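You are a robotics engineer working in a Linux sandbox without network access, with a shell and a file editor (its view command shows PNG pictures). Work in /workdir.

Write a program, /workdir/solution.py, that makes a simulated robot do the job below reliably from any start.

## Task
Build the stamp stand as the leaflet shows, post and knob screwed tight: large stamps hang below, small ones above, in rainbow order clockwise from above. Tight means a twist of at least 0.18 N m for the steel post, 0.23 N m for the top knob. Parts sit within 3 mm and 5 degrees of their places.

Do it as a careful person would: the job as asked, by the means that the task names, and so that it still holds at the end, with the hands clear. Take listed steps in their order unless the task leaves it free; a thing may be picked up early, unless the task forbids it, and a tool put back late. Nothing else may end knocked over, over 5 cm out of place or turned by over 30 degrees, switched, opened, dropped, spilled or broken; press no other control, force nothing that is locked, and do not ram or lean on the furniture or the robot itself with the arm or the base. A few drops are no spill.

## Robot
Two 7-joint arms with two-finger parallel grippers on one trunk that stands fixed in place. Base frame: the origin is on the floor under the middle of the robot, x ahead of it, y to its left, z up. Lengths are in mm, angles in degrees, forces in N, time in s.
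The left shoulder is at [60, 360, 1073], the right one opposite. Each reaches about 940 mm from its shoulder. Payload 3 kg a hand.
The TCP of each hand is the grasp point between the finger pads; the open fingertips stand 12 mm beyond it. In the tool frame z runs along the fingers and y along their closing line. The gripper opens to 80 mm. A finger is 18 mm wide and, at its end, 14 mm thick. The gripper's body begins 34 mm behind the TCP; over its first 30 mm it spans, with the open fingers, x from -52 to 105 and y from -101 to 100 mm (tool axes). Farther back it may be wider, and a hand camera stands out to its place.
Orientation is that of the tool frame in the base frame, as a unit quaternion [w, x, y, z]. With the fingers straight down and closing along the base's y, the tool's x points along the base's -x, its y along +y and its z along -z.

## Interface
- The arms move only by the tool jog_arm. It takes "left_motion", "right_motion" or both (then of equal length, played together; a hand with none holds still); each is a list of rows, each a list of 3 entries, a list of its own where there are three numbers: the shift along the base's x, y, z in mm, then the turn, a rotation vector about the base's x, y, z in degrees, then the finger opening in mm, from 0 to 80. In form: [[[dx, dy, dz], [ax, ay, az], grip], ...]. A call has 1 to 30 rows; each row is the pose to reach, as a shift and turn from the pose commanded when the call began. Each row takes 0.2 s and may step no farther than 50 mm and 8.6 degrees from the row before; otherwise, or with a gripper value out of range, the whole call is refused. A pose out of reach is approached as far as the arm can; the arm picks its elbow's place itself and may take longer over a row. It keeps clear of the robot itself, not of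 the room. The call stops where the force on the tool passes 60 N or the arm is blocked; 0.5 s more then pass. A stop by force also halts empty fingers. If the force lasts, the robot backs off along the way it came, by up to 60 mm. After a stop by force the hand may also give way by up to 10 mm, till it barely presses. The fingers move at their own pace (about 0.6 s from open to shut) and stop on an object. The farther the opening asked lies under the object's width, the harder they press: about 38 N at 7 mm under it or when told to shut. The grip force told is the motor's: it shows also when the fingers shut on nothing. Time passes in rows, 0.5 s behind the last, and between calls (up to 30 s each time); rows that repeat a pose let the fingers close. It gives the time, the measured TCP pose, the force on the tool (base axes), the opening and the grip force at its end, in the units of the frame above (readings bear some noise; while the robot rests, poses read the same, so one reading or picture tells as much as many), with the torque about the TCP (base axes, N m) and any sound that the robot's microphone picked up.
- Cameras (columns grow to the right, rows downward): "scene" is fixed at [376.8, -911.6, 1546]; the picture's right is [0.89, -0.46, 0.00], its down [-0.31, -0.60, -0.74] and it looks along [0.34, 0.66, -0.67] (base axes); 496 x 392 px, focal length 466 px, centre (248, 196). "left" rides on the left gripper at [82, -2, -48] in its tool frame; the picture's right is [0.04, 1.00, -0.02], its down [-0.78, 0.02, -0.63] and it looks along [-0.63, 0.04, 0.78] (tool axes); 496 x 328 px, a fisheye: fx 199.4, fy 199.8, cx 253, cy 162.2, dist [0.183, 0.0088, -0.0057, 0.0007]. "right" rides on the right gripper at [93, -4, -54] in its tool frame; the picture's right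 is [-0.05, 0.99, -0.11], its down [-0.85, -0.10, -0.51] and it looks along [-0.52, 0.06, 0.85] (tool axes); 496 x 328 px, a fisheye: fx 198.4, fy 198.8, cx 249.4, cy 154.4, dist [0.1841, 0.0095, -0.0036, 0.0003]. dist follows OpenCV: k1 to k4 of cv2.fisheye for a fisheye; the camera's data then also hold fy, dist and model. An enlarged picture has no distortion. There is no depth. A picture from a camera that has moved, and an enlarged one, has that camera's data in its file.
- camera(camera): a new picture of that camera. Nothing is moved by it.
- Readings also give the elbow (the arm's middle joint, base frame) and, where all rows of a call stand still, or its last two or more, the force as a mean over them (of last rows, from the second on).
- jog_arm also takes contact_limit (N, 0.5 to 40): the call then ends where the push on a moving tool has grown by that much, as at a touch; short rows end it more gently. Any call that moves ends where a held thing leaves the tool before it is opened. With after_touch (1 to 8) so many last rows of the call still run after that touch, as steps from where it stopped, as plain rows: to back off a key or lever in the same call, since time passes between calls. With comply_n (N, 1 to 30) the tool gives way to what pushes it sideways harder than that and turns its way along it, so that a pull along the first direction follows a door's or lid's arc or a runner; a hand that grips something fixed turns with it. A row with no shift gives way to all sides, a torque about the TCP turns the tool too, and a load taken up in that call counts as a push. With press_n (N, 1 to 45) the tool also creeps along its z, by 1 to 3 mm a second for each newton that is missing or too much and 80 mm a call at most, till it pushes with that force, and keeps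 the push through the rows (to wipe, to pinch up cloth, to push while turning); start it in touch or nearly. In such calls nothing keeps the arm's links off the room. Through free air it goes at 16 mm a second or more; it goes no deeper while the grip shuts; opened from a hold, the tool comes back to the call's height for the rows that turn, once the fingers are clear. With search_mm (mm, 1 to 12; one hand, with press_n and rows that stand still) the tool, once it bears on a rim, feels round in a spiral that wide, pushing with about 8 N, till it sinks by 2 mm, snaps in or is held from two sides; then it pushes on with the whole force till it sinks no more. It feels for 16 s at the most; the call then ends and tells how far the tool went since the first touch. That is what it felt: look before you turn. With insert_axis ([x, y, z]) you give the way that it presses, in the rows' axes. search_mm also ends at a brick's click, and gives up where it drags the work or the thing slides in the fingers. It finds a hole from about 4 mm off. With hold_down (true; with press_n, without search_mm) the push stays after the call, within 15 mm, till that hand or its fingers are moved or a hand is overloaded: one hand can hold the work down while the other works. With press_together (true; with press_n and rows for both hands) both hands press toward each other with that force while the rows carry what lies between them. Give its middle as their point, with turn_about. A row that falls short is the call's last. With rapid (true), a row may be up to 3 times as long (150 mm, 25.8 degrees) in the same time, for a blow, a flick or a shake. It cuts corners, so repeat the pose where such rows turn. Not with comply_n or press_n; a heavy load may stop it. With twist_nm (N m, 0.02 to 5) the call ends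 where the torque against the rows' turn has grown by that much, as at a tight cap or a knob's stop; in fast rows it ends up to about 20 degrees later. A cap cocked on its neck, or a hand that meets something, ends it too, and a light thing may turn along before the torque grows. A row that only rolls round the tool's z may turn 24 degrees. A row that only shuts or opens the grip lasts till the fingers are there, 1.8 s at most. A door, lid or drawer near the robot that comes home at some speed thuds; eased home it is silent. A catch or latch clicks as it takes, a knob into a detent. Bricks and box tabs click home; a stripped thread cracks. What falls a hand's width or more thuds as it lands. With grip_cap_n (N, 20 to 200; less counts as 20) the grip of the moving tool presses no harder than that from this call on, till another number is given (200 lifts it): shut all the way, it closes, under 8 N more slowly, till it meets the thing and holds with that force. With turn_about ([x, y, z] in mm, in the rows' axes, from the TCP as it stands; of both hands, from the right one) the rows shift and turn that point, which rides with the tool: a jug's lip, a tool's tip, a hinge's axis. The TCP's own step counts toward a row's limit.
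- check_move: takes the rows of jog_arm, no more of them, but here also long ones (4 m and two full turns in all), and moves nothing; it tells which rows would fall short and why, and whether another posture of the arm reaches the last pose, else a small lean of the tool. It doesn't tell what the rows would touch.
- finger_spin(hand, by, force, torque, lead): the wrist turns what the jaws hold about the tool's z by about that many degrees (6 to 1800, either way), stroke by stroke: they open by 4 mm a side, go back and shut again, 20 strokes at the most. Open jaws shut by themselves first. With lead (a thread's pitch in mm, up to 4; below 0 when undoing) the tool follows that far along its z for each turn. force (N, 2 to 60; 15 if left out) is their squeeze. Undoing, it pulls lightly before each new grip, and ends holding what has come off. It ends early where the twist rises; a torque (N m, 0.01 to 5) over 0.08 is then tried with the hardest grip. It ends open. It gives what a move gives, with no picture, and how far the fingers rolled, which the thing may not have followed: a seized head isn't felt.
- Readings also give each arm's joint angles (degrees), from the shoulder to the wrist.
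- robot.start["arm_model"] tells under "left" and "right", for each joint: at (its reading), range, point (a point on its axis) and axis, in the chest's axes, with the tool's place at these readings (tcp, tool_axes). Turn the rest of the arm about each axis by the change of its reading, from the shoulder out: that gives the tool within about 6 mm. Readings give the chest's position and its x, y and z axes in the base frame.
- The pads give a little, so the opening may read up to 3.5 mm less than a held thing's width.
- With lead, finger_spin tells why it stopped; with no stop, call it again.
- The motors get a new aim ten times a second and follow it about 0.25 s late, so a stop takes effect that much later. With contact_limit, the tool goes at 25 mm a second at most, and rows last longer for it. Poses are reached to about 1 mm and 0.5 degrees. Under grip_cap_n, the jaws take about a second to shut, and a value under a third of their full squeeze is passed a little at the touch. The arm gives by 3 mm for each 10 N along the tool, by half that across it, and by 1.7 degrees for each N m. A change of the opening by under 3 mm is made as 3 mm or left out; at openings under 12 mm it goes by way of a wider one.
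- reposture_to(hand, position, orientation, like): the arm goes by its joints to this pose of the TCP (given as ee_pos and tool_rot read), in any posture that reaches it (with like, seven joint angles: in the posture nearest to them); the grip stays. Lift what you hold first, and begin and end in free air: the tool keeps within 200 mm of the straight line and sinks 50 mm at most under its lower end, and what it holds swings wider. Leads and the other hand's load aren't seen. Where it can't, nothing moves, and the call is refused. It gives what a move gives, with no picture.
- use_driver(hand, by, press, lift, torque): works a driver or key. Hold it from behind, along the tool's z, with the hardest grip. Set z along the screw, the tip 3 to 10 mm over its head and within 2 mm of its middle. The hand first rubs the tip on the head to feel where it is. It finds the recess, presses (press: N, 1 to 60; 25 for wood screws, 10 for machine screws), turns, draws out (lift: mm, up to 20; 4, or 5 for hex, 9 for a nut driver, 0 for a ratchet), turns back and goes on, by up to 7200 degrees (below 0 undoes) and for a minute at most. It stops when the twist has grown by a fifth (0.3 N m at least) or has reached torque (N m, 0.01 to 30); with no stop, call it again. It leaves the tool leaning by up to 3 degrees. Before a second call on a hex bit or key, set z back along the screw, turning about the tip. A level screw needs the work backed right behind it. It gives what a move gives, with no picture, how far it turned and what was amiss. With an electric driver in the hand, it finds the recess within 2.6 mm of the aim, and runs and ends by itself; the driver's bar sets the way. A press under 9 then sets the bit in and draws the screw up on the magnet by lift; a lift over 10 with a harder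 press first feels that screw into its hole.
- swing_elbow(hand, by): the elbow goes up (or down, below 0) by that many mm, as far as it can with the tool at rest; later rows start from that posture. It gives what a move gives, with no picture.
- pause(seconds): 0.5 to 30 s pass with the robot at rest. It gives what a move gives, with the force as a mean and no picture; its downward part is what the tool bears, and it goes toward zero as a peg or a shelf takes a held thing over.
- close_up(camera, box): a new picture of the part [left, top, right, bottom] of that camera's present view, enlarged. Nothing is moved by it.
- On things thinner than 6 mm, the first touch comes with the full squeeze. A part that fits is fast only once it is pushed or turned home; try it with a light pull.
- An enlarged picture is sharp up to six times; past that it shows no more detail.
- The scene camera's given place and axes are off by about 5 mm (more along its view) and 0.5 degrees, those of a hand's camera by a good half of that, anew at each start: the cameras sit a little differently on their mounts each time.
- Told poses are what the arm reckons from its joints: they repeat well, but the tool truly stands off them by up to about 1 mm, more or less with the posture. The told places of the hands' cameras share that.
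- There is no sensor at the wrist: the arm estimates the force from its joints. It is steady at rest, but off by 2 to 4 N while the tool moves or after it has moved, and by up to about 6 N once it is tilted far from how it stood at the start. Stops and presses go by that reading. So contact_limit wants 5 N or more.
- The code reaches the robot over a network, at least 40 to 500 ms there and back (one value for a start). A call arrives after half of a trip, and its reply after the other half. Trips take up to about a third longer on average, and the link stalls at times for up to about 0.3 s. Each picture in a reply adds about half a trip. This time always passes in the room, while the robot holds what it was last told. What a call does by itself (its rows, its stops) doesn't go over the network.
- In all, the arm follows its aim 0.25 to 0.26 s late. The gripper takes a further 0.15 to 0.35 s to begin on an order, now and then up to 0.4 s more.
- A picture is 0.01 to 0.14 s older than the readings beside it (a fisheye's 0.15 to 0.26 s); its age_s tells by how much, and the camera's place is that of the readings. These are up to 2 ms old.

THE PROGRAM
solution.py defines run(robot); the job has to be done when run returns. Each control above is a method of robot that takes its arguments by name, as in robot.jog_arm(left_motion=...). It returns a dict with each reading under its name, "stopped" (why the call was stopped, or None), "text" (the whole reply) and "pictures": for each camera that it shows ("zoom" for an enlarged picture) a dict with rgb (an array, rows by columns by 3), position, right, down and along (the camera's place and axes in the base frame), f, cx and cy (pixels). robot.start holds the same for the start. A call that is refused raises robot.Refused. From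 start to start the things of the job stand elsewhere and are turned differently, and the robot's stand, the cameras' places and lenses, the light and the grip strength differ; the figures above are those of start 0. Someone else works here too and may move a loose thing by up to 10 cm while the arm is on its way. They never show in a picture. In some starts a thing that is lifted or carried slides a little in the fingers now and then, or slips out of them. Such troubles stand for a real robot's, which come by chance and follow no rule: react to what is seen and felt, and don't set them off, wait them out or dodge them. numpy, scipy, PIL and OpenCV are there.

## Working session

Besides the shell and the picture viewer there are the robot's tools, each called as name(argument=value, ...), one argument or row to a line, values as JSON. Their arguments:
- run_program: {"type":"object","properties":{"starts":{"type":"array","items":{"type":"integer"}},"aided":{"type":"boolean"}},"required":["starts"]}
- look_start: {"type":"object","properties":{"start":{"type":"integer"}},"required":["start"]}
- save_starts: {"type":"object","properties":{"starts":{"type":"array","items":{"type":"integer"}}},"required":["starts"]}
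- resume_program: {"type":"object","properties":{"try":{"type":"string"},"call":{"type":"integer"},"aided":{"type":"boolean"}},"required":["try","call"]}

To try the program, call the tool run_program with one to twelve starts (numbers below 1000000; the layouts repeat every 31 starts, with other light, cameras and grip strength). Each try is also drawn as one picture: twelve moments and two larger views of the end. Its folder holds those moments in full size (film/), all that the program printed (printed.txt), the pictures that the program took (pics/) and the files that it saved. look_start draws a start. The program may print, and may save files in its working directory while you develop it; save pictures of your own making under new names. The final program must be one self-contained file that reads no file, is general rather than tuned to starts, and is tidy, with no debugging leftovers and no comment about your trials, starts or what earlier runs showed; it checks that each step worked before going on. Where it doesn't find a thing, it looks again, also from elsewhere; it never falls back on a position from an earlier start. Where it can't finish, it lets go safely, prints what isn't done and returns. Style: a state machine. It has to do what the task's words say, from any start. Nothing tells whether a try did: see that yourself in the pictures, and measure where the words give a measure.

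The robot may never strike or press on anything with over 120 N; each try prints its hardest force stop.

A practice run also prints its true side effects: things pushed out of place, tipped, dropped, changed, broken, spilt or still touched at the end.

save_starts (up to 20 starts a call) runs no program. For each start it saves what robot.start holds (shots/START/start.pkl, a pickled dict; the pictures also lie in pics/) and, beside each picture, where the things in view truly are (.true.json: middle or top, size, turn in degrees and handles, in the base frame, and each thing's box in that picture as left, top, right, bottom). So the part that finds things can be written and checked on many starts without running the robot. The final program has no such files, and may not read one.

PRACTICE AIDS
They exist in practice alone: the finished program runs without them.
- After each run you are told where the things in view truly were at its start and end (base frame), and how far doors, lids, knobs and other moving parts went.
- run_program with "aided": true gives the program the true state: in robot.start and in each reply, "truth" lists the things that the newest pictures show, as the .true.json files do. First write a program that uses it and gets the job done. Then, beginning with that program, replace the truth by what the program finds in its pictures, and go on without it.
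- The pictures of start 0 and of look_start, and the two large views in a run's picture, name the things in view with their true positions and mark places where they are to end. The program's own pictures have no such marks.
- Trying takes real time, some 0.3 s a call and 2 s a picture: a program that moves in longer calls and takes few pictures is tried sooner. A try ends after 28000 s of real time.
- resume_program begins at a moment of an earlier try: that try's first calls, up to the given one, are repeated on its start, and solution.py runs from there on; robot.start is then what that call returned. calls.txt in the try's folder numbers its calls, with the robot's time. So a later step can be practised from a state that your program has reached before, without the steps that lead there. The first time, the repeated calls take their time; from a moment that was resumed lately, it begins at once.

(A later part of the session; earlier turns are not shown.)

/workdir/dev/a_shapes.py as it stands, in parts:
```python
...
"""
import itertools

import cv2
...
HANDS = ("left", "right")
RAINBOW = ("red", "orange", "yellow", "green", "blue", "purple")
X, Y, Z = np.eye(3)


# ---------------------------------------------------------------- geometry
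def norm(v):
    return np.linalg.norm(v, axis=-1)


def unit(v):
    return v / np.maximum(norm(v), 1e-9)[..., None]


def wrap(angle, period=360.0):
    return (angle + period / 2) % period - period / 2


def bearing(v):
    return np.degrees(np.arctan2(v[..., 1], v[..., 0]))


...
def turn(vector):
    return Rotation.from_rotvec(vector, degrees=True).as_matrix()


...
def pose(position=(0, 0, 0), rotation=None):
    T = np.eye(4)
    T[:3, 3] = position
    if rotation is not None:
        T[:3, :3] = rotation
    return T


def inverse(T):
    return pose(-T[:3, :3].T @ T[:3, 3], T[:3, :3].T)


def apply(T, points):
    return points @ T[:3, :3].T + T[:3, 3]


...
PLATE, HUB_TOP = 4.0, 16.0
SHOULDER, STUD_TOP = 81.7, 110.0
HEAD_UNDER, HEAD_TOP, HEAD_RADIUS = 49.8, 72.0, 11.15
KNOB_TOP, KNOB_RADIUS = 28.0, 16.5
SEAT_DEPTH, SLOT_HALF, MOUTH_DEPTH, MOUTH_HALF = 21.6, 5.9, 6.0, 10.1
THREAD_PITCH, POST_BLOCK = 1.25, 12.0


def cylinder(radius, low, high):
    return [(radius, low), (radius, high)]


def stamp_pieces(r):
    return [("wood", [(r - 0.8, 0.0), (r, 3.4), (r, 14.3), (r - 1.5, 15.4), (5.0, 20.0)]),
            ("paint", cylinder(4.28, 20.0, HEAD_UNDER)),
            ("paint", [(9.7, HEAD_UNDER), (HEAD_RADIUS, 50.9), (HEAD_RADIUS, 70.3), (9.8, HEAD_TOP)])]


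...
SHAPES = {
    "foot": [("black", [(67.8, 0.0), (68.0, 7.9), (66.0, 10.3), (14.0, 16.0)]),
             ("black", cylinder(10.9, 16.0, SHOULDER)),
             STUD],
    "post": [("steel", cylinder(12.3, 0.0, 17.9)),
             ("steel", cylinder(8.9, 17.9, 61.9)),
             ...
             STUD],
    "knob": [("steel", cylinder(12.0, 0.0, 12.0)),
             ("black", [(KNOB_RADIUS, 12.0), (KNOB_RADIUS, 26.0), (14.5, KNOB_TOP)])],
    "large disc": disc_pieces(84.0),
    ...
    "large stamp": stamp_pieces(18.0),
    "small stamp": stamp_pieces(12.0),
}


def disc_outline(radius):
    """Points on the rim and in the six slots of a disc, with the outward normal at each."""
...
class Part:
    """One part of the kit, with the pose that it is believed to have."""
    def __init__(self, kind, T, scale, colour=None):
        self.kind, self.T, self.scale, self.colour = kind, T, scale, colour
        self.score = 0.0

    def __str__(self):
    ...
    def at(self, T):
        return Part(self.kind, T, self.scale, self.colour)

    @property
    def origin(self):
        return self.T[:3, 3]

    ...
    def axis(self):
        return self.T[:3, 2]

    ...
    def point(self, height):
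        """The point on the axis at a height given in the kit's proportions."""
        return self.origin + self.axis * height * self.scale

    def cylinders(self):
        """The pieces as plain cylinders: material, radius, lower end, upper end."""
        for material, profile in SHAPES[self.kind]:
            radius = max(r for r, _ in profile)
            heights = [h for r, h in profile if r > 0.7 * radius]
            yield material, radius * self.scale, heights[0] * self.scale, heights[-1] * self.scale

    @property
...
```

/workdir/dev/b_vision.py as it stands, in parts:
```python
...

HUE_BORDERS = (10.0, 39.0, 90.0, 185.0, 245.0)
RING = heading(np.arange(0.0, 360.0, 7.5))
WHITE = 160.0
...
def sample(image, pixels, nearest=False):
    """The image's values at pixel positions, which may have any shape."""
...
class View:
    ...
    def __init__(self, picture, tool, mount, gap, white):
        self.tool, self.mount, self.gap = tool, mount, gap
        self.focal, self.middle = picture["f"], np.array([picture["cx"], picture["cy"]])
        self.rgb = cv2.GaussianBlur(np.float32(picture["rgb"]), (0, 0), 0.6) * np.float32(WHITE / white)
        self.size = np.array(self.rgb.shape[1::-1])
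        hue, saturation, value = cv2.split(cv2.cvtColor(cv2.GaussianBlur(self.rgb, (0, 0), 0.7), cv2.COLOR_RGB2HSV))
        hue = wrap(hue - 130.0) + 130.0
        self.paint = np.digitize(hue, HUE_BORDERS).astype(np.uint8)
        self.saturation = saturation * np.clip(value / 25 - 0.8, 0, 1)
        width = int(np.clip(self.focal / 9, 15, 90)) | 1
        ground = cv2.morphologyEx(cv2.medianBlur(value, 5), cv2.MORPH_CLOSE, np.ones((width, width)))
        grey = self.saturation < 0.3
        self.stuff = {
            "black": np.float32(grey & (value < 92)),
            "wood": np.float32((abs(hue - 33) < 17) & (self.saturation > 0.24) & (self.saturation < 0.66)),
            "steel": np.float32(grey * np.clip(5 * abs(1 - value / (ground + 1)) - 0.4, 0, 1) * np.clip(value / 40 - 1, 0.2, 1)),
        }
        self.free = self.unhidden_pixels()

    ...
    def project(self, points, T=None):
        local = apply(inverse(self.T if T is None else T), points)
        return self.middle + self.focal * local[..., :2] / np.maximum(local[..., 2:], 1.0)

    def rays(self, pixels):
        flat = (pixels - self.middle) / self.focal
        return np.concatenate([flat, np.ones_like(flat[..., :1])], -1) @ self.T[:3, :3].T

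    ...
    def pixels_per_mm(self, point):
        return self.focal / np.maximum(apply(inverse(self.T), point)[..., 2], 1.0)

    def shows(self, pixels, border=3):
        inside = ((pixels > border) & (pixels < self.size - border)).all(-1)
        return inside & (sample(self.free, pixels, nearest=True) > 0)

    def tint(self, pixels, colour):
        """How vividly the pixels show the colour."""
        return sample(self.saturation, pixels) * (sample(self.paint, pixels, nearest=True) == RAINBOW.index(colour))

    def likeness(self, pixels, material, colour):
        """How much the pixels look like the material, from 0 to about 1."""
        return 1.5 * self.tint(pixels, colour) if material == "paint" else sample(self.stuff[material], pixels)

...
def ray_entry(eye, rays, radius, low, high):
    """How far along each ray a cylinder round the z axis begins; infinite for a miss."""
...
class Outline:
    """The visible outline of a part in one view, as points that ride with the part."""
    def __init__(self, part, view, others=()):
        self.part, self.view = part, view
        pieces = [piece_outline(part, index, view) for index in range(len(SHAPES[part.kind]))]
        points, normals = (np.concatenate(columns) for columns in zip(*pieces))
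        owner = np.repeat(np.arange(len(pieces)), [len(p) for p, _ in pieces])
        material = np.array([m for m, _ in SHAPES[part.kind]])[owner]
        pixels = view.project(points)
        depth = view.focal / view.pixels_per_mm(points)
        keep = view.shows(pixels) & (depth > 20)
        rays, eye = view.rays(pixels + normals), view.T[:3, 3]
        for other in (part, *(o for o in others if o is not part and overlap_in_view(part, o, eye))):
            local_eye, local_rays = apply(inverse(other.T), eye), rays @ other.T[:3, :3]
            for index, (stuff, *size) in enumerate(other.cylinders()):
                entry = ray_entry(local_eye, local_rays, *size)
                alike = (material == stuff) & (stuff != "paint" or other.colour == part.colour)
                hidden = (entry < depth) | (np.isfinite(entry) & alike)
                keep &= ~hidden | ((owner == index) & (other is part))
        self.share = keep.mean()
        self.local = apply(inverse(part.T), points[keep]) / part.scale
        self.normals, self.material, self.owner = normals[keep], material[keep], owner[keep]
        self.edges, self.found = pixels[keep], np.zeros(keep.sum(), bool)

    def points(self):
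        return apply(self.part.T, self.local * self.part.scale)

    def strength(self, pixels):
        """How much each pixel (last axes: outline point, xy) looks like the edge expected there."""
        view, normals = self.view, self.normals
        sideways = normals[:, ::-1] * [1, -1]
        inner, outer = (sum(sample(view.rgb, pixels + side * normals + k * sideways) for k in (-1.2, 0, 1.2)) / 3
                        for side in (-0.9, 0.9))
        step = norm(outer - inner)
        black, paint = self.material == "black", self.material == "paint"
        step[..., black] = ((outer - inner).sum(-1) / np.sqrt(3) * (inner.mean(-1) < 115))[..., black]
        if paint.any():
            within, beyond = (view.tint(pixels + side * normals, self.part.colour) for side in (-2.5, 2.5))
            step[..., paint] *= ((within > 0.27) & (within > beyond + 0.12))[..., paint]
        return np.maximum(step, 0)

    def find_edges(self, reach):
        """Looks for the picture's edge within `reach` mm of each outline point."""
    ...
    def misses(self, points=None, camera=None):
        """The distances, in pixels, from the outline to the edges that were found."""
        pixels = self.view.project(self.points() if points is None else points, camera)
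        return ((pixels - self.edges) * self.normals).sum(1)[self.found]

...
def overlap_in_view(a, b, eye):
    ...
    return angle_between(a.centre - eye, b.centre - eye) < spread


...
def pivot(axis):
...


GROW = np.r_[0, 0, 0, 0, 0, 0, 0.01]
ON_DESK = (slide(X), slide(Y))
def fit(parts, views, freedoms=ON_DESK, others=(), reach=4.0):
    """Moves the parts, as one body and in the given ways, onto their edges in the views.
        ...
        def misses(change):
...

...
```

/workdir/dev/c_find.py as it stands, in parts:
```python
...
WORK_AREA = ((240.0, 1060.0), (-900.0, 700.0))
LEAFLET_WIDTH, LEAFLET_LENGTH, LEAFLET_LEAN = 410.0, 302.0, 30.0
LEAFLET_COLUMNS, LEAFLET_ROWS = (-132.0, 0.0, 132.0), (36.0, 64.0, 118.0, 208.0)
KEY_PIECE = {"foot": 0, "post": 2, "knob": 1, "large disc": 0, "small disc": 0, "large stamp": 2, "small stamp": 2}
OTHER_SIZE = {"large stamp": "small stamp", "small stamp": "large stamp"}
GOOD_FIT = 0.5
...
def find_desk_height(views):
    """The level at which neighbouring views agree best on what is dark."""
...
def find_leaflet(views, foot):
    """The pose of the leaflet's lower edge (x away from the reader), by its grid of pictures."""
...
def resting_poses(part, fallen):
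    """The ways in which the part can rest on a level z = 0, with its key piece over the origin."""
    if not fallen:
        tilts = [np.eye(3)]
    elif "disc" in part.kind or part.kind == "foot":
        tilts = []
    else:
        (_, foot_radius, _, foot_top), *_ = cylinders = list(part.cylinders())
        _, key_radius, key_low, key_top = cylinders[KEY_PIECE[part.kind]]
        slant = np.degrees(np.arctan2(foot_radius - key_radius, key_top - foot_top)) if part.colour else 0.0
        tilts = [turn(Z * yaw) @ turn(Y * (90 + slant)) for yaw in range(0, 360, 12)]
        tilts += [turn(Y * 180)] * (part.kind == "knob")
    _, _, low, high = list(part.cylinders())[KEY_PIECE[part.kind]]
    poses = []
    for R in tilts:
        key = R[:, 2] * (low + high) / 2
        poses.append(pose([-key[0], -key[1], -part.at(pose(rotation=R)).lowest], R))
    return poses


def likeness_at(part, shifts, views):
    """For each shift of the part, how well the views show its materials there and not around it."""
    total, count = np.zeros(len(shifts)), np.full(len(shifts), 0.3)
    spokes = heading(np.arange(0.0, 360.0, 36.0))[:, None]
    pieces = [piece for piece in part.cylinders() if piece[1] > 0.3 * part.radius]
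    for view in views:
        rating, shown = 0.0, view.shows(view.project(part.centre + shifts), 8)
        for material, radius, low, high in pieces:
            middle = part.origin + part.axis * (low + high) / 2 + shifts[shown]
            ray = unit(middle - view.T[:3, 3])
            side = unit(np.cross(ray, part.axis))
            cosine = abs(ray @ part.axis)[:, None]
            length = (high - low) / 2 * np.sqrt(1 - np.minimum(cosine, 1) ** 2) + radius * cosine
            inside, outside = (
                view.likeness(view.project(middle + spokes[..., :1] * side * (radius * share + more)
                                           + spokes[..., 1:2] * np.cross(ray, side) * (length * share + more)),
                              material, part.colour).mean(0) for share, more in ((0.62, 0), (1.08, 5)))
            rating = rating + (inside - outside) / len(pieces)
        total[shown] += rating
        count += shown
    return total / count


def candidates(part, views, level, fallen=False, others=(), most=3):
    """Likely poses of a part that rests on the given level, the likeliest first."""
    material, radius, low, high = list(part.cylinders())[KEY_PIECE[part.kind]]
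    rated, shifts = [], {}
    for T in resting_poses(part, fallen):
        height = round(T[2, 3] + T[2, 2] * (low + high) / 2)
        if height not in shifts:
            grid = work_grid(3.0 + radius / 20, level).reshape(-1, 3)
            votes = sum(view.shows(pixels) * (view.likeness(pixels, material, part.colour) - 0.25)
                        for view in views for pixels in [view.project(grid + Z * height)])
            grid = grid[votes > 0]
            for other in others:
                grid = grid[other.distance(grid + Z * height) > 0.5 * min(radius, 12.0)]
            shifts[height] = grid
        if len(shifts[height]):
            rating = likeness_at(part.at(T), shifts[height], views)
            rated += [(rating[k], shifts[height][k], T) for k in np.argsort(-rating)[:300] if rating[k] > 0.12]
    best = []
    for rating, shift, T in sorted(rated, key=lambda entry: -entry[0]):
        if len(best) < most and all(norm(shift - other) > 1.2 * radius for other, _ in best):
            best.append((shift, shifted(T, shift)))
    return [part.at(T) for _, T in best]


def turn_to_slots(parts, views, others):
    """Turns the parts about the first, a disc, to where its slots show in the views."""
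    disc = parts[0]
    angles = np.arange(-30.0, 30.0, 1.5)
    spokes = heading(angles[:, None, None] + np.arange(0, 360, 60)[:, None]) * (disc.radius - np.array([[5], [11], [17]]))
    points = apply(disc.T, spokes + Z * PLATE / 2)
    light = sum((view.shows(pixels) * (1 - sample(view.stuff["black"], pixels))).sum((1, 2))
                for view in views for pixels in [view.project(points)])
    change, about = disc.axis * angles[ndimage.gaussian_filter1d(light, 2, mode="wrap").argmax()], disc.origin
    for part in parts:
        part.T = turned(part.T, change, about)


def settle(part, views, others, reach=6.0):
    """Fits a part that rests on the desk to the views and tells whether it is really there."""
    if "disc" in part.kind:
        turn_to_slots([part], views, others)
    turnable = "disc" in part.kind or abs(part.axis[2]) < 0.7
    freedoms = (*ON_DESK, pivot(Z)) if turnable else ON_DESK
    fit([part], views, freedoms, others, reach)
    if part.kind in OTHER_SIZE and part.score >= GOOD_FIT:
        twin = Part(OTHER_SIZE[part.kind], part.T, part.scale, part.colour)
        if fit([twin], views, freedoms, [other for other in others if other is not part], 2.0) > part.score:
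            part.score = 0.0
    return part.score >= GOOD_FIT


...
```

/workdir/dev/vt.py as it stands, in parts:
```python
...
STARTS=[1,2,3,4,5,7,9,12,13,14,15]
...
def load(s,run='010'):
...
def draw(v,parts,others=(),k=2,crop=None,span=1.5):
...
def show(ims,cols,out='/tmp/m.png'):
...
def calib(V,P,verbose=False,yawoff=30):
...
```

View /tmp/m.png

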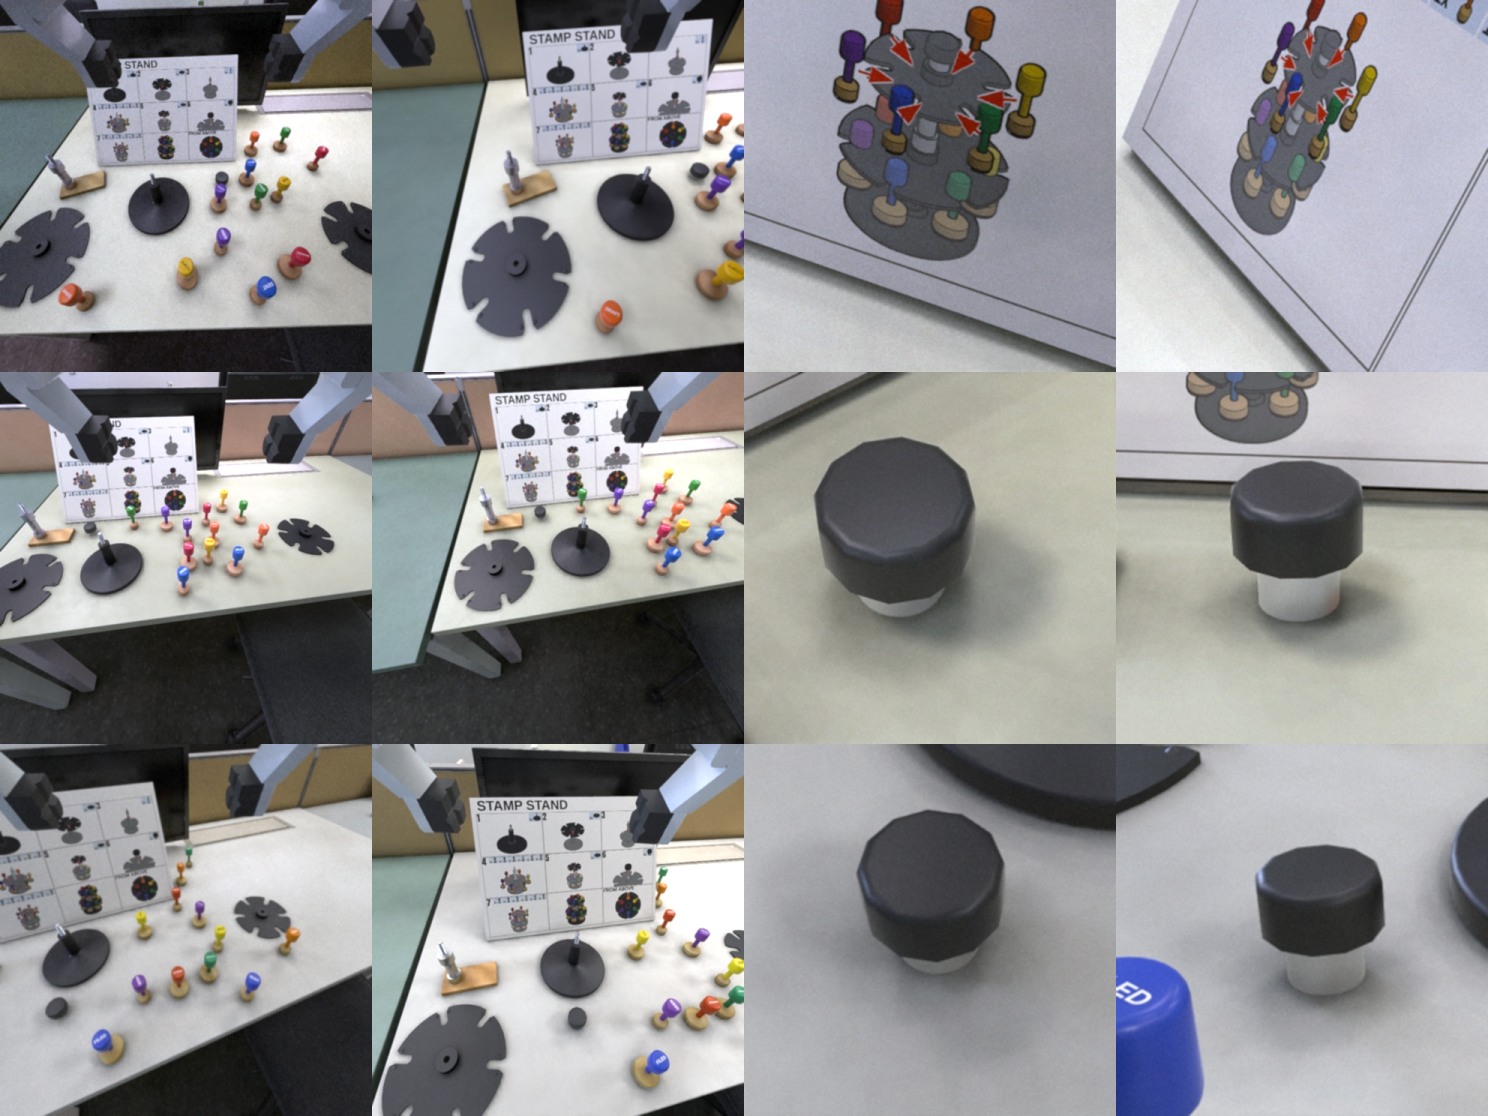

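```bash
cd /workdir/dev && cat > t9.py <<'E'
from vt import *
from scipy.optimize import least_squares
def shape(x): return [("steel",cylinder(x[0],0,x[1])),("black",[(x[2],x[1]),(x[2],x[3]),(x[4],x[5])])]
x=np.array([10.5,16,17,31,15,33.]); SHAPES['knob']=shape(x); obs=[]; ims=[]
for s in STARTS:
    V,P,sc,z0=load(s); calib(V,P,True); vs=[V['s%d'%i] for i in range(4)]
    L=find_leaflet(vs,P['foot']); print('   leaf',apply(inverse(L),P["foot"].origin)[:2].round(),round(bearing(L[:3,0]),1))
    p=Part('knob',pose(),sc); ks=[V['k0'],V['k1']]
    c=candidates(p,ks,z0)
    if c and fit(c[:1],ks,reach=5)>.2: obs.append((c[0],ks))
    if s in(1,4,14):
        v=V['s1'] if s!=4 else V['s0']; im=draw(v,[],k=1)[::-1,::-1].copy()
        for d,col in((150,(255,0,0)),(200,(0,255,0))):
            for y in (-350,-300,-250,-205,0,205,250,300):
                for z in (0,100,200,260,350,400): cv2.circle(im,tuple(v.project(apply(L,np.array([d,y,z]))).astype(int).tolist()),2,col,-1)
        ims.append(im[::-1,::-1])
for it in range(4):
    SHAPES['knob']=shape(x); data=[]
    for p,ks in obs:
        fit([p],ks,reach=2); os_=[Outline(p,v) for v in ks]
        for o in os_: o.find_edges(2 if it<2 else 1)
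        data.append(os_)
    def res(x):
        out=[]
        for os_ in data:
            R=[];J=[]
            for o in os_:
                r=np.zeros(len(o.local))
                for i,(m,prof) in enumerate(shape(x)):
                    fl=o.view.project(apply(o.part.T,np.concatenate([RING*a+Z*b for a,b in prof])*o.part.scale)); k=o.owner==i
                    r[k]=(fl@o.normals[k].T).max(0)-(o.edges[k]*o.normals[k]).sum(1)
                k=o.view.pixels_per_mm(o.part.centre); R.append(r[o.found]/k); J.append(np.column_stack([(o.misses(o.points()+e)-o.misses())/k for e in(X,Y)]))
            R=np.concatenate(R);J=np.concatenate(J); out.append(R-J@np.linalg.lstsq(J,R,rcond=None)[0])
        return np.concatenate(out)
    x=least_squares(res,x,loss='cauchy',f_scale=.3,max_nfev=10,diff_step=1e-3).x
    print(x,[round(p.score,2) for p,_ in obs])
show(ims,3)
E
python3 t9.py | cut -c1-175
```

```text
left large disc score 0.97 err [-0.49  0.45  0.05] s 0.9923 mount [-2.47 -1.97  0.78] [ 0.01 -0.37  0.17] res [0.11 0.09 0.08 0.08 0.  ]
right small disc score 0.97 err [-0.   -0.01 -0.58] s 0.9954 mount [-1.62 -0.13  1.69] [-0.19 -0.37  0.2 ] res [0.15 0.16 0.15 0.13 0.04]
   leaf [-117.   18.] 2.9
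left large disc score 0.98 err [ 0.3  -0.08  0.12] s 0.9981 mount [-1.88  1.37  2.34] [ 0.2  -0.2   0.14] res [0.19 0.19 0.18 0.15 0.08]
right foot score 0.98 err [ 0.5  -0.29  1.24] s 0.9977 mount [ 0.6  -0.1   7.96] [0.02 0.25 0.11] res [0.33 0.1  0.12 0.1  0.02]
   leaf [-115.    4.] 11.3
left large disc score 0.95 err [ 0.07  0.46 -0.11] s 0.9954 mount [-1.36 -2.28  1.13] [-0.22 -0.12 -0.31] res [0.13 0.12 0.14 0.13 0.07]
right foot score 0.97 err [-0.55  0.62  1.09] s 0.9992 mount [ 2.07 -3.38 -1.48] [ 0.13 -0.11  0.11] res [0.4  0.34 0.45 0.14 0.09]
   leaf [-102.   -5.] 12.4
left large disc score 0.97 err [-0.28  0.52 -0.39] s 0.9980 mount [-0.55 -0.8  -0.01] [ 0.4  -0.16  0.07] res [0.32 0.33 0.15 0.11 0.24]
right foot score 0.98 err [-0.3   0.78  0.79] s 0.9966 mount [ 0.42 -0.06  3.78] [ 0.23  0.36 -0.18] res [0.28 0.27 0.21 0.21 0.4 ]
   leaf [-118.    4.] 2.8
left large disc score 0.97 err [-0.45 -0.46  0.16] s 0.9984 mount [-4.82  0.28  1.45] [0.06 0.12 0.22] res [0.18 0.07 0.22 0.05 0.07]
right foot score 0.82 err [-0.79  0.03  1.05] s 0.9996 mount [-1.11  0.76  3.08] [-0.16  0.2   0.26] res [0.08 0.17 0.17 0.05 1.49]
   leaf [-216.  -46.] 8.1
left large disc score 0.99 err [-0.89 -0.05 -0.22] s 0.9968 mount [-0.08 -1.07 -2.28] [-0.05 -0.64 -0.08] res [0.13 0.37 0.18 0.24 0.05]
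right small disc score 0.99 err [-0.54  0.17  0.01] s 0.9974 mount [-3.51 -2.64 -1.89] [ 0.11 -0.4   0.19] res [0.35 0.1  0.18 0.15 0.02]
   leaf [-98. -79.] 15.6
left large disc score 0.97 err [ 0.55 -0.14 -0.  ] s 0.9992 mount [-1.66 -1.28 -1.74] [ 0.2   0.1  -0.15] res [0.24 0.46 0.38 0.15 0.03]
right foot score 0.94 err [ 1.09 -0.91  0.96] s 0.9976 mount [-2.15  1.07  7.03] [0.07 0.18 0.01] res [0.54 0.35 0.29 0.18 0.55]
   leaf [-98.  33.] 5.5
left large disc score 0.99 err [ 0.01  0.51 -0.33] s 0.9992 mount [-4.36 -1.97  2.25] [ 0.01 -0.04 -0.12] res [0.04 0.13 0.04 0.12 0.04]
right foot score 0.98 err [0.98 0.33 1.76] s 0.9997 mount [ 1.73 -1.58  1.15] [0.06 0.11 0.  ] res [0.17 0.17 0.29 0.1  0.33]
   leaf [-118.   -4.] 4.5
left large disc score 0.97 err [ 0.9  -0.6  -0.35] s 0.9990 mount [-1.14  1.4   1.5 ] [0.38 0.04 0.  ] res [0.26 0.4  0.48 0.07 0.35]
right foot score 0.97 err [ 0.52 -0.19  1.2 ] s 1.0023 mount [-0.29 -2.54 -3.48] [ 0.4   0.4  -0.11] res [0.02 0.2  0.16 0.16 0.03]
   leaf [-105.    7.] -0.9
left large disc score 0.98 err [-0.23  0.16 -0.71] s 0.9989 mount [-3.1  -2.34 -0.42] [ 0.03 -0.07 -0.09] res [0.05 0.13 0.05 0.03 0.14]
right small disc score 0.98 err [ 0.47 -0.39 -0.07] s 0.9993 mount [-2.59 -3.35  3.09] [ 0.16 -0.08 -0.22] res [0.17 0.1  0.1  0.13 0.04]
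   leaf [-90.  38.] 14.2
left large disc score 0.99 err [ 1.34  0.64 -0.16] s 0.9972 mount [-1.52  1.88 -2.37] [-0.09  0.21  0.12] res [0.26 0.52 0.25 0.24 0.2 ]
right foot score 0.98 err [-0.21  0.28  1.74] s 0.9993 mount [-1.65 -0.15  4.67] [0.21 0.35 0.42] res [0.25 0.42 0.29 0.06 0.3 ]
   leaf [-146.  -11.] 12.6
[10.37 16.48 16.6  29.92 14.88 30.45] [0.23, 0.27, 0.22, 0.36, 0.25, 0.44, 0.45, 0.32, 0.31, 0.36]
[10.19 15.44 15.83 28.15 15.29 29.2 ] [0.25, 0.51, 0.4, 0.35, 0.34, 0.47, 0.43, 0.47, 0.42, 0.47]
[10.09 14.78 15.69 27.12 14.76 28.95] [0.23, 0.98, 0.79, 0.33, 0.91, 0.84, 0.94, 0.79, 0.97, 0.69]
[10.06 14.75 15.68 27.05 14.77 28.93] [0.25, 0.99, 0.99, 0.32, 0.97, 0.99, 0.9, 0.97, 0.98, 0.96]
```

View /tmp/m.png

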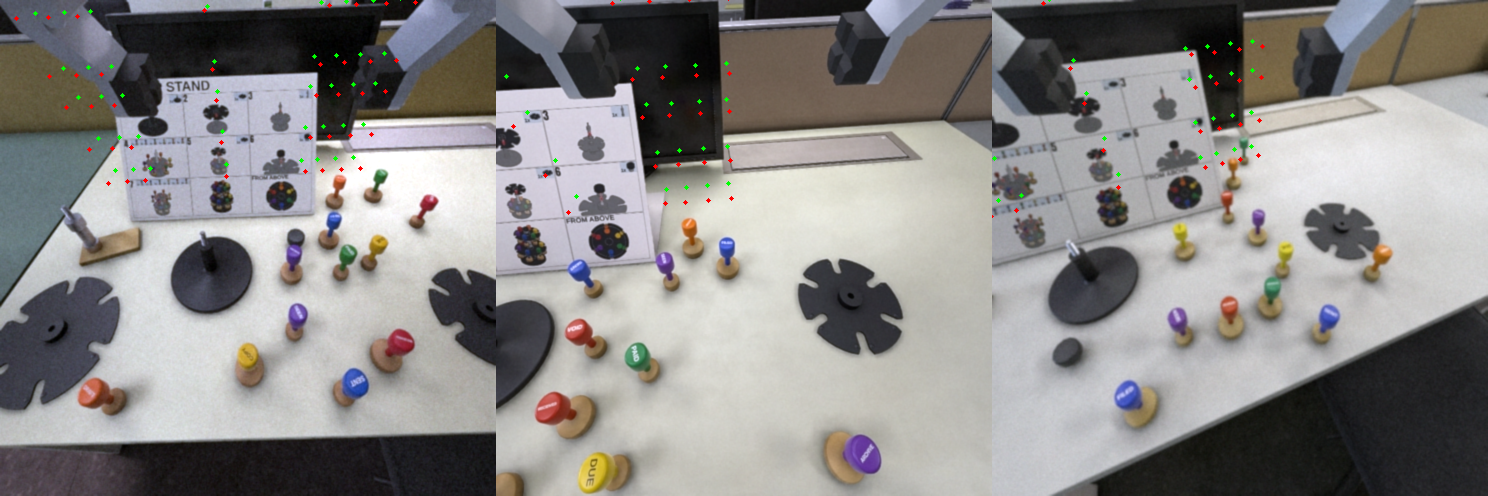

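```bash
cd /workdir/dev && cat > t10.py <<'E'
from vt import *
from scipy.optimize import least_squares
obs=[]
for s in [0,1,6,7,8,10,11,14]:
    V,P,sc,z0=load(s,'009'); o=calib(V,P)
    for n,ks in (('foot',['fo','far_f_left']),('post',['po','far_po'])):
        obs.append((P[n].at(P[n].T),[V[k] for k in ks],[q for q in P.values() if q is not P[n]]))
    if 'disc' in o['right'][0].kind:
      for p in P.values():
        vs=[V[k] for k in('st0','st1') if p.colour and V[k].shows(V[k].project(p.centre)[None],50)[0]]
        if vs: obs.append((p.at(p.T),vs,[q for q in P.values() if q is not p]))
true=[p.T.copy() for p,_,_ in obs]
def shapes(x):
    d=dict(zip(names,x)); g=type('g',(),d)
    st=lambda r:[("wood",[(r-g.b0,0),(r,g.b1),(r,g.b2),(r-1.5,g.b3),(5,20)]),("paint",cylinder(g.nr,20,g.hu)),("paint",[(g.hr-1.5,g.hu),(g.hr,g.h1),(g.hr,g.h2),(9.8,g.h3)])]
    stud=("steel",[(g.sr,g.sh),(g.sr,g.s1),(g.s2,110)])
    return {'large stamp':st(18),'small stamp':st(12),'foot':[("black",[(68,g.f0),(68,g.f1),(66,g.f2),(14,16)]),("black",cylinder(g.cr,16,g.sh)),stud],
      'post':[("steel",cylinder(g.pr,g.p0,g.p1)),("steel",cylinder(g.ps,g.p1,g.p2)),("steel",cylinder(g.pr,g.p2,g.psh)),stud]}
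x0=dict(b0=.8,b1=3,b2=14.3,b3=15.4,nr=4.25,hu=50,hr=11.15,h1=51,h2=70.3,h3=72,sr=3.9,sh=82,s1=107,s2=2.5,f0=.5,f1=8,f2=10,cr=11,pr=12.3,p0=.1,p1=18,ps=9,p2=62,psh=82)
names=list(x0); x=np.array(list(x0.values()),float); xi=x.copy()
for it in range(3):
    SHAPES.update(shapes(x)); data=[]
    for (p,vs,oth),T in zip(obs,true):
        for v in vs:
            q=p.at(T); sc=fit([q],[v],others=oth,reach=3); o=Outline(q,v,oth)
            if o.share>.3 and sc>.4: o.find_edges(1.2); data.append((o,q.origin-T[:3,3]))
    if it==0:
        for k in shapes(x):
            a=[d@unit((o.part.origin-o.view.T[:3,3])*[1,1,0]) for o,d in data if o.part.kind==k]; print(k,'radial bias',np.round([np.mean(a),np.std(a),len(a)],2))
    def res(x):
        S=shapes(x); out=[]
        for o,d in data:
            r=np.zeros(len(o.local))
            for i,(m,prof) in enumerate(S[o.part.kind]):
                fl=o.view.project(apply(o.part.T,np.concatenate([RING*a+Z*b for a,b in prof])*o.part.scale)); k=o.owner==i
                r[k]=(fl@o.normals[k].T).max(0)-(o.edges[k]*o.normals[k]).sum(1)
            k=o.view.pixels_per_mm(o.part.centre); r=np.r_[r[o.found]/k,d[:2]*.5]; J=np.r_[np.column_stack([(o.misses(o.points()+e)-o.misses())/k for e in(X,Y)]),np.eye(2)*.5]
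            out.append(r-J@np.linalg.lstsq(J,r,rcond=None)[0])
        return np.r_[np.concatenate(out),(x-xi)*.1]
    r=least_squares(res,x,loss='cauchy',f_scale=.4,max_nfev=6,diff_step=1e-2); x=r.x
    print(len(data),{k:round(float(np.median([o.part.score for o,_ in data if o.part.kind==k])),2) for k in shapes(x)})
print({n:round(float(a),2) for n,a in zip(names,x)})
E
python3 t10.py
```

```text
large stamp radial bias [-0.03  1.05 15.  ]
small stamp radial bias [-0.06  1.18 11.  ]
foot radial bias [ 0.61  0.74 16.  ]
post radial bias [-0.54  1.33 16.  ]
58 {'large stamp': 0.96, 'small stamp': 0.96, 'foot': 0.92, 'post': 0.92}
58 {'large stamp': 0.97, 'small stamp': 0.95, 'foot': 0.95, 'post': 0.92}
58 {'large stamp': 0.97, 'small stamp': 0.97, 'foot': 0.95, 'post': 0.92}
{'b0': 0.75, 'b1': 2.95, 'b2': 14.15, 'b3': 16.22, 'nr': 4.23, 'hu': 50.0, 'hr': 11.22, 'h1': 50.68, 'h2': 70.19, 'h3': 71.86, 'sr': 3.93, 'sh': 80.92, 's1': 106.7, 's2': 2.16, 'f0': 0.64, 'f1': 7.85, 'f2': 10.66, 'cr': 10.92, 'pr': 12.28, 'p0': -1.15, 'p1': 17.33, 'ps': 8.85, 'p2': 61.19, 'psh': 81.19}
```

```bash
cd /workdir/dev && python3 - <<'E'
s=open('a_shapes.py').read()
s=s.replace("SHOULDER, STUD_TOP = 81.7, 110.0","SHOULDER, STUD_TOP = 81.3, 110.0").replace("49.8, 72.0, 11.15","50.0, 72.0, 11.15")
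s=s.replace("KNOB_TOP, KNOB_RADIUS = 28.0, 16.5","KNOB_UNDER, KNOB_TOP, KNOB_RADIUS = 14.8, 28.9, 15.7")
s=s.replace('''    "knob": [("steel", cylinder(12.0, 0.0, 12.0)),
             ("black", [(KNOB_RADIUS, 12.0), (KNOB_RADIUS, 26.0), (14.5, KNOB_TOP)])],''','''    "knob": [("light", cylinder(10.0, 0.0, KNOB_UNDER)),
             ("black", [(KNOB_RADIUS, KNOB_UNDER), (KNOB_RADIUS, 27.0), (14.8, KNOB_TOP)])],''')
s=s.replace("[(67.8, 0.0), (68.0, 7.9), (66.0, 10.3), (14.0, 16.0)]","[(67.2, 0.0), (68.0, 1.0), (68.0, 7.9), (66.0, 10.6), (14.0, 16.0)]")
s=s.replace("17.9","17.6").replace("61.9","61.5").replace("(r, 3.4), (r, 14.3), (r - 1.5, 15.4)","(r, 3.0), (r, 14.2), (r - 1.5, 16.0)")
s=s.replace("import itertools\n","import collections\nimport functools\nimport itertools\n")
s=s.replace("THREAD_PITCH, POST_BLOCK = 1.25, 12.0\n","THREAD_PITCH, POST_BLOCK = 1.25, 12.0\nLEAFLET_WIDTH, LEAFLET_LENGTH, LEAFLET_LEAN = 410.0, 302.0, 30.0\n")
s=s.replace('''    "small stamp": stamp_pieces(12.0),
}
''','''    "small stamp": stamp_pieces(12.0),
}
KEY_PIECE = {"foot": 0, "post": 2, "knob": 1, "large disc": 0, "small disc": 0, "large stamp": 2, "small stamp": 2}
GRIP_PIECE = {**KEY_PIECE, "foot": 1, "large disc": 1, "small disc": 1}
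''')
s=s.replace('''        for material, profile in SHAPES[self.kind]:
            radius = max(r for r, _ in profile)
            heights = [h for r, h in profile if r > 0.7 * radius]
            yield material, radius * self.scale, heights[0] * self.scale, heights[-1] * self.scale
''','''        pieces = []
        for material, profile in SHAPES[self.kind]:
            radius = max(r for r, _ in profile)
            heights = [h for r, h in profile if r > 0.5 * radius]
            pieces.append((material, radius * self.scale, heights[0] * self.scale, heights[-1] * self.scale))
        return pieces

    @property
    def grip_width(self):
        return 2 * self.cylinders()[GRIP_PIECE[self.kind]][1]

    @property
    def upright(self):
        return self.axis[2] > 0.9
''')
open('a_shapes.py','w').write(s)

s=open('b_vision.py').read()
s=s.replace("        self.tool, self.mount, self.gap = tool, mount, gap\n","        self.tool, self.mount, self.gap, self.leaflet = tool, mount, gap, None\n")
s=s.replace('''    def tint(self''','''    def sees(self, points, border=3):
        """Whether the points are in the picture and hidden by neither the hand nor the leaflet."""
        seen = self.shows(self.project(points), border)
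        if self.leaflet is not None:
            board = inverse(self.leaflet @ pose(rotation=turn(Y * LEAFLET_LEAN)))
            eye, points = apply(board, self.T[:3, 3]), apply(board, points)
            crossing = eye + (points - eye) * -eye[0] / np.maximum(points[..., :1] - eye[0], 1e-6)
            seen &= (points[..., 0] < 0) | (abs(crossing[..., 1]) > LEAFLET_WIDTH / 2) | (crossing[..., 2] > LEAFLET_LENGTH)
        return seen

    def tint(self''')
a=s.index("        keep = view.shows(pixels) & (depth > 20)"); b=s.index("        self.local = apply(inverse(part.T)")
s=s[:a]+'''        rays, eye = view.rays(pixels + normals), view.T[:3, 3]

        def unhidden(other):
            local_eye, local_rays, free = apply(inverse(other.T), eye), rays @ other.T[:3, :3], True
            for index, (stuff, *size) in enumerate(other.cylinders()):
                entry = ray_entry(local_eye, local_rays, *size)
                alike = (material == stuff) & (stuff != "paint" or other.colour == part.colour)
                hidden = (entry < depth) | (np.isfinite(entry) & alike)
                free = free & (~hidden | ((owner == index) & (other is part)))
            return free

        own = unhidden(part)
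        keep = own & view.sees(points) & (depth > 20)
        for other in others:
            if str(other) != str(part) and keep.any() and overlap_in_view(part, other, eye):
                keep &= unhidden(other)
        self.share = keep.sum() / max(own.sum(), 1)
'''+s[b:]
open('b_vision.py','w').write(s)

s=open('c_find.py').read()
s=s.replace("LEAFLET_WIDTH, LEAFLET_LENGTH, LEAFLET_LEAN = 410.0, 302.0, 30.0\n","")
s=s.replace('''KEY_PIECE = {"foot": 0, "post": 2, "knob": 1, "large disc": 0, "small disc": 0, "large stamp": 2, "small stamp": 2}\n''',"")
s=s.replace("list(part.cylinders())","part.cylinders()")
s=s.replace("if piece[1] > 0.3 * part.radius]",'if piece[1] > 0.3 * part.radius and piece[0] != "light"]')
s=s.replace("view.shows(view.project(part.centre + shifts), 8)","view.sees(part.centre + shifts, 8)")
s=s.replace('''            votes = sum(view.shows(pixels) * (view.likeness(pixels, material, part.colour) - 0.25)
                        for view in views for pixels in [view.project(grid + Z * height)])''','''            keys = grid + Z * height
            votes = sum(view.sees(keys) * (view.likeness(view.project(keys), material, part.colour) - 0.25) for view in views)''')
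s=s.replace("[other for other in others if other is not part], 2.0)","[other for other in others if str(other) != str(part)], 2.0)")
open('c_find.py','w').write(s)
E
cat > t11.py <<'E'
from vt import *
for run,ss in (('009',[0,6,8,10,11]),('010',STARTS)):
  for s in ss:
    V,P,sc,z0=load(s,run); o=calib(V,P); out=[]
    for ks in (('s0','s1'),('s2','s3')):
        col={}
        for k in ks:
            v=V[k]; H,S,_=cv2.split(cv2.cvtColor(cv2.GaussianBlur(v.rgb,(0,0),.7),cv2.COLOR_RGB2HSV)); H=wrap(H-130)+130
            for p in P.values():
                if p.colour and Outline(p,v,P.values()).share>.8:
                    u=v.project(p.point(60)+RING*5); 
                    if np.median(sample(S,u))>.35: col.setdefault(p.colour,[]).append(np.median(sample(H,u,True)))
        out.append(' '.join('%4.0f%4.0f'%(min(col[c]),max(col[c])) if c in col else '   -   -' for c in RAINBOW))
    print('%2d'%s,' |'.join(out))
E
python3 t11.py
```

```text
 0    2   3   24  26   50  51  136 141  226 226  264 267 |   1   1   25  26   51  52  138 138    -   -  264 264
 6   -1  -0   23  23   47  48  130 132  225 227  262 264 |   0   0   21  22   47  47  129 133  226 227  262 265
 8    1   2   24  25   48  49  134 136  226 226  266 268 |   2   2   26  26   49  49  136 136  225 225  266 266
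10  -10 -10   17  18   46  46  124 124  221 222  263 264 | -11  -9   18  18   46  47  125 128  221 221  263 265
11    4   5   24  26   50  50  128 131  226 226  264 269 |   4   4   25  26   50  50    -   -  225 225  266 266
 1  -13  -9   12  18   44  45  124 133  225 228  258 260 |   -   -   15  18   45  45    -   -    -   -  261 261
 2    6   9   25  27   50  51  134 136  227 229  268 272 |   9   9   27  27   50  50  132 134  227 228  268 272
 3   10  13   30  31   54  55  137 142  228 229  266 270 |  10  12    -   -   53  53  138 138  228 230  272 272
 4    3   4   25  27   50  50  144 144  229 230  266 266 |   -   -   26  26    -   -    -   -    -   -    -   -
 5  -17 -13   13  13   41  42  119 120  223 224  261 266 | -16 -16   15  15   41  42  121 124  221 222  261 261
 7    5  10   28  28   52  53  139 143  228 228  265 269 |   7   9   26  29   53  53  138 138  227 228  267 270
 9  -17 -14   10  13   41  41  116 120  221 223  259 260 | -15 -14   13  13   41  42    -   -  221 221  260 260
12   -9  -4   21  22   47  48  138 139  225 227  261 265 |   -   -    -   -    -   -    -   -  225 225    -   -
13  -17 -17   10  15   42  43  126 131  224 224  259 262 | -15 -15    -   -   44  44  125 126  223 223  260 262
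14   13  16   31  33   55  56  142 150  232 232  269 274 |  13  14   32  32   56  57  142 142  231 231  269 270
15   -5  -4   20  21   48  48  126 128  221 221  264 265 |   -   -   20  20   48  48  124 129  221 222  265 266
```

```bash
cd /workdir/dev && python3 - <<'E'
s=open('a_shapes.py').read()
s=s.replace("import collections\n","import collections\nimport copy\n")
s=s.replace('''RAINBOW = ("red", "orange", "yellow", "green", "blue", "purple")
''','''RAINBOW = ("red", "orange", "yellow", "green", "blue", "purple")
WARM, GREENISH, COLD = (-50.0, 90.0), (90.0, 185.0), (185.0, 310.0)
HUE_FAMILY = dict(zip(RAINBOW, (WARM, WARM, WARM, GREENISH, COLD, COLD)))
''')
s=s.replace("        self.score = 0.0\n","        self.hues, self.score = HUE_FAMILY.get(colour), 0.0\n")
s=s.replace("        return Part(self.kind, T, self.scale, self.colour)\n","        twin = copy.copy(self)\n        twin.T = T\n        return twin\n")
open('a_shapes.py','w').write(s)
s=open('b_vision.py').read()
s=s.replace("HUE_BORDERS = (10.0, 39.0, 90.0, 185.0, 245.0)\n","")
s=s.replace('''        hue = wrap(hue - 130.0) + 130.0
        self.paint = np.digitize(hue, HUE_BORDERS).astype(np.uint8)
''','''        self.hue = wrap(hue - 130.0) + 130.0
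''').replace("abs(hue - 33) < 17","abs(self.hue - 34) < 18")
s=s.replace('''    def tint(self, pixels, colour):
        """How vividly the pixels show the colour."""
        return sample(self.saturation, pixels) * (sample(self.paint, pixels, nearest=True) == RAINBOW.index(colour))
''','''    def tint(self, pixels, hues):
        """How vividly the pixels show a colour from this range of hues."""
        hue = sample(self.hue, pixels, nearest=True)
        return sample(self.saturation, pixels) * ((hue > hues[0]) & (hue < hues[1]))
''')
s=s.replace("def likeness(self, pixels, material, colour)","def likeness(self, pixels, material, hues)").replace("1.5 * self.tint(pixels, colour)","1.5 * self.tint(pixels, hues)").replace("side * normals, self.part.colour)","side * normals, self.part.hues)")
open('b_vision.py','w').write(s)
s=open('c_find.py').read()
s=s.replace("material, part.colour)","material, part.hues)")
a=s.index("def settle(")
s=s[:a]+'''def desk_freedoms(part):
    return ON_DESK if part.upright and "disc" not in part.kind else (*ON_DESK, pivot(Z))


def settle(part, views, others, reach=6.0):
    """Fits a part that rests on the desk to the views and tells whether it is really there."""
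    others = [other for other in others if str(other) != str(part)]
    if "disc" in part.kind:
        turn_to_slots([part], views)
    fit([part], views, desk_freedoms(part), others, reach)
    if part.kind in OTHER_SIZE and part.score >= GOOD_FIT:
        twin = part.at(part.T)
        twin.kind = OTHER_SIZE[part.kind]
        if fit([twin], views, desk_freedoms(part), others, 2.0) > part.score + 0.02:
            part.score = 0.0
    return part.score >= GOOD_FIT


def find(part, views, desk, others, fallen=False):
    """Looks for the part all over the desk and moves it to where it is found."""
    levels = [desk + POST_BLOCK * part.scale] * (part.kind == "post" and not fallen) + [desk]
    best = None
    for guess in (guess for level in levels for guess in candidates(part, views, level, fallen, others)):
        if settle(guess, views, others) and (best is None or guess.score > best.score):
            best = guess
            if best.score > 0.85 and part.kind != "post":
                break
    if best is not None:
        part.T, part.score = best.T, best.score
    return best is not None


def first_sight(kind, scale, views, desk, others):
    """Finds a large part view by view, which needs neither calibrated cameras nor its exact size."""
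    sightings = []
    for guess in candidates(Part(kind, pose(), scale), views, desk, others=others, most=4):
        trials = []
        for view in (view for view in views if Outline(guess, view).share > 0.7):
            trial = guess.at(guess.T)
            for reach in (14.0, 5.0):
                if "disc" in kind:
                    turn_to_slots([trial], [view])
                fit([trial], [view], (*desk_freedoms(trial), GROW), reach=reach)
            trials.append(trial)
        trials = sorted((trial for trial in trials if abs(trial.scale / scale - 1) < 0.13), key=lambda trial: -trial.score)
        if trials and trials[0].score > GOOD_FIT:
            sightings.append((np.mean([trial.score for trial in trials[:2]]), trials[0]))
    return max(sightings, key=lambda entry: entry[0])[1] if sightings else None


def tell_colours_apart(stamps, views):
    """Gives the stamps of each size their colours in the order of their hues, and narrows their ranges."""
    def hue(stamp):
        pixels = [(view, view.project(stamp.point(61.0) + RING * 5)) for view in views if Outline(stamp, view, stamps).share > 0.3]
        return np.median(np.concatenate([sample(view.hue, at, nearest=True)[view.tint(at, stamp.hues) > 0.3] for view, at in pixels]))

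    tiers = [sorted((s for s in stamps if s.kind == kind), key=lambda s: RAINBOW.index(s.colour)) for kind in OTHER_SIZE]
    seen = [sorted(((hue(stamp), stamp.T) for stamp in tier), key=lambda entry: entry[0]) for tier in tiers]
    hues = np.mean([[entry[0] for entry in tier] for tier in seen], 0)
    borders = np.r_[WARM[0], (hues[1:] + hues[:-1]) / 2, COLD[1]]
    for tier, entries in zip(tiers, seen):
        for index, (stamp, (_, T)) in enumerate(zip(tier, entries)):
            stamp.T, stamp.hues = T, borders[index:index + 2]
'''
s=s.replace("def turn_to_slots(parts, views, others):","def turn_to_slots(parts, views):").replace("others=(), most=3)","others=(), most=7)")
s=s.replace("np.argsort(-rating)[:300]","np.argsort(-rating)[:600]")
open('c_find.py','w').write(s)
E
cat > t7.py <<'E'
from vt import *
import time
ims=[]
for run,ss in (('010',STARTS),('009',[0,6,8,10,11])):
  for s in ss:
    V,P,sc,z0=load(s,run); vs=[V['s%d'%i] for i in range(4)]
    t=time.time(); z=find_desk_height(vs); out=[f'{s}: dz {z-z0:.1f}']
    oth=[]; k0=1.0
    for k in('foot','large disc','small disc'):
        q=first_sight(k,k0,vs,z,oth)
        if q is None: out.append('NONE '+k); continue
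        oth.append(q); k0=oth[0].scale; out.append(f"{norm((q.origin-P[k].origin)[:2]):.0f}/{q.scale/sc:.2f}/{q.score:.2f}")
    L=find_leaflet(vs,P['foot']); out.append(f't{time.time()-t:.1f}')
    calib(V,P); t=time.time()
    for v in vs: v.leaflet=L
    known=[P[n] for n in('large disc','small disc','foot')]; ps=[]
    for n in [n for n in P if 'stamp' in n]+['post','knob']:
        p=P[n].at(pose()) if n in P else Part(n,pose(),sc); ps.append(p)
        if find(p,vs,z0,known): known.append(p)
    if all(p.score>0 for p in ps[:12]): tell_colours_apart(ps[:12],vs)
    e=[norm(p.origin-P[str(p)].origin) for p in ps[:13]]
    print(*out,'stamps maxerr %.1f minscore %.2f post %.1f/%.2f knob %.2f'%(max(e[:12]),min(p.score for p in ps[:12]),e[12],ps[12].score,ps[13].score),ps[13].origin[:2].round(),f't{time.time()-t:.1f}')
E
python3 t7.py
```

```text
1: dz -1.7 4/0.99/1.00 6/1.00/1.00 4/1.00/1.00 t1.0 stamps maxerr 1.0 minscore 0.80 post 0.2/0.92 knob 0.89 [ 664. -320.] t2.6
2: dz 5.8 7/0.98/0.99 5/0.99/1.00 5/1.00/0.99 t0.9 stamps maxerr 1.4 minscore 0.75 post 0.8/0.91 knob 0.98 [636. 245.] t2.4
3: dz 1.5 5/0.99/0.99 4/0.99/0.99 7/0.99/0.99 t0.9 stamps maxerr 1.3 minscore 0.84 post 0.3/0.81 knob 0.95 [540.   6.] t2.3
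4: dz -3.0 6/1.02/1.00 NONE large disc 6/1.01/1.00 t1.0 stamps maxerr 845.4 minscore 0.00 post 0.1/0.77 knob 0.77 [674.  61.] t2.8
5: dz 0.9 84/1.00/0.99 5/1.00/0.99 6/1.00/1.00 t0.9 stamps maxerr 1.8 minscore 0.84 post 1.6/0.91 knob 0.84 [773.  41.] t2.4
7: dz -5.2 7/1.00/0.99 4/1.00/1.00 7/1.00/1.00 t0.9 stamps maxerr 1.0 minscore 0.84 post 0.2/0.90 knob 0.95 [670.  49.] t2.2
9: dz -0.1 4/1.02/1.00 2/1.00/0.99 5/1.02/0.99 t0.8 stamps maxerr 1.9 minscore 0.82 post 0.7/0.85 knob 0.89 [822. 167.] t2.1
12: dz -0.3 4/1.01/0.99 5/1.00/1.00 4/1.01/0.99 t0.9 stamps maxerr 1.5 minscore 0.77 post 1.4/0.89 knob 0.94 [693. 140.] t2.4
13: dz 2.2 2/0.99/0.98 0/1.00/1.00 7/0.99/1.00 t0.9 stamps maxerr 3.4 minscore 0.68 post 1.4/0.88 knob 0.93 [ 579. -314.] t2.3
14: dz 1.5 6/0.99/1.00 NONE large disc 6/0.99/0.99 t0.9 stamps maxerr 1.1 minscore 0.74 post 0.9/0.88 knob 0.94 [529. -53.] t1.9
15: dz -1.4 2/1.00/0.92 3/1.00/1.00 10/1.02/1.00 t0.9 stamps maxerr 1.7 minscore 0.94 post 0.7/0.91 knob 1.00 [740. 267.] t1.8
0: dz 3.9 7/0.99/1.00 3/1.00/1.00 7/0.99/1.00 t1.0 stamps maxerr 1.2 minscore 0.93 post 0.3/0.90 knob 1.00 [ 543. -135.] t1.8
6: dz -0.5 9/1.00/1.00 8/1.00/1.00 7/1.00/0.99 t1.0 stamps maxerr 2.4 minscore 0.87 post 0.6/0.80 knob 0.81 [854. 293.] t2.1
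8: dz -0.2 12/1.01/0.98 2/1.00/1.00 9/1.00/0.99 t0.9 stamps maxerr 1.5 minscore 0.85 post 0.3/0.82 knob 0.88 [771.  21.] t2.0
10: dz 5.3 5/1.00/0.97 5/1.00/1.00 5/0.98/0.99 t0.9 stamps maxerr 0.9 minscore 0.92 post 0.4/0.95 knob 0.95 [701. 185.] t1.8
11: dz 0.2 6/0.99/0.94 8/0.99/0.99 2/0.98/0.99 t0.9 stamps maxerr 1.2 minscore 0.90 post 0.7/0.87 knob 0.92 [809.  70.] t1.8
```

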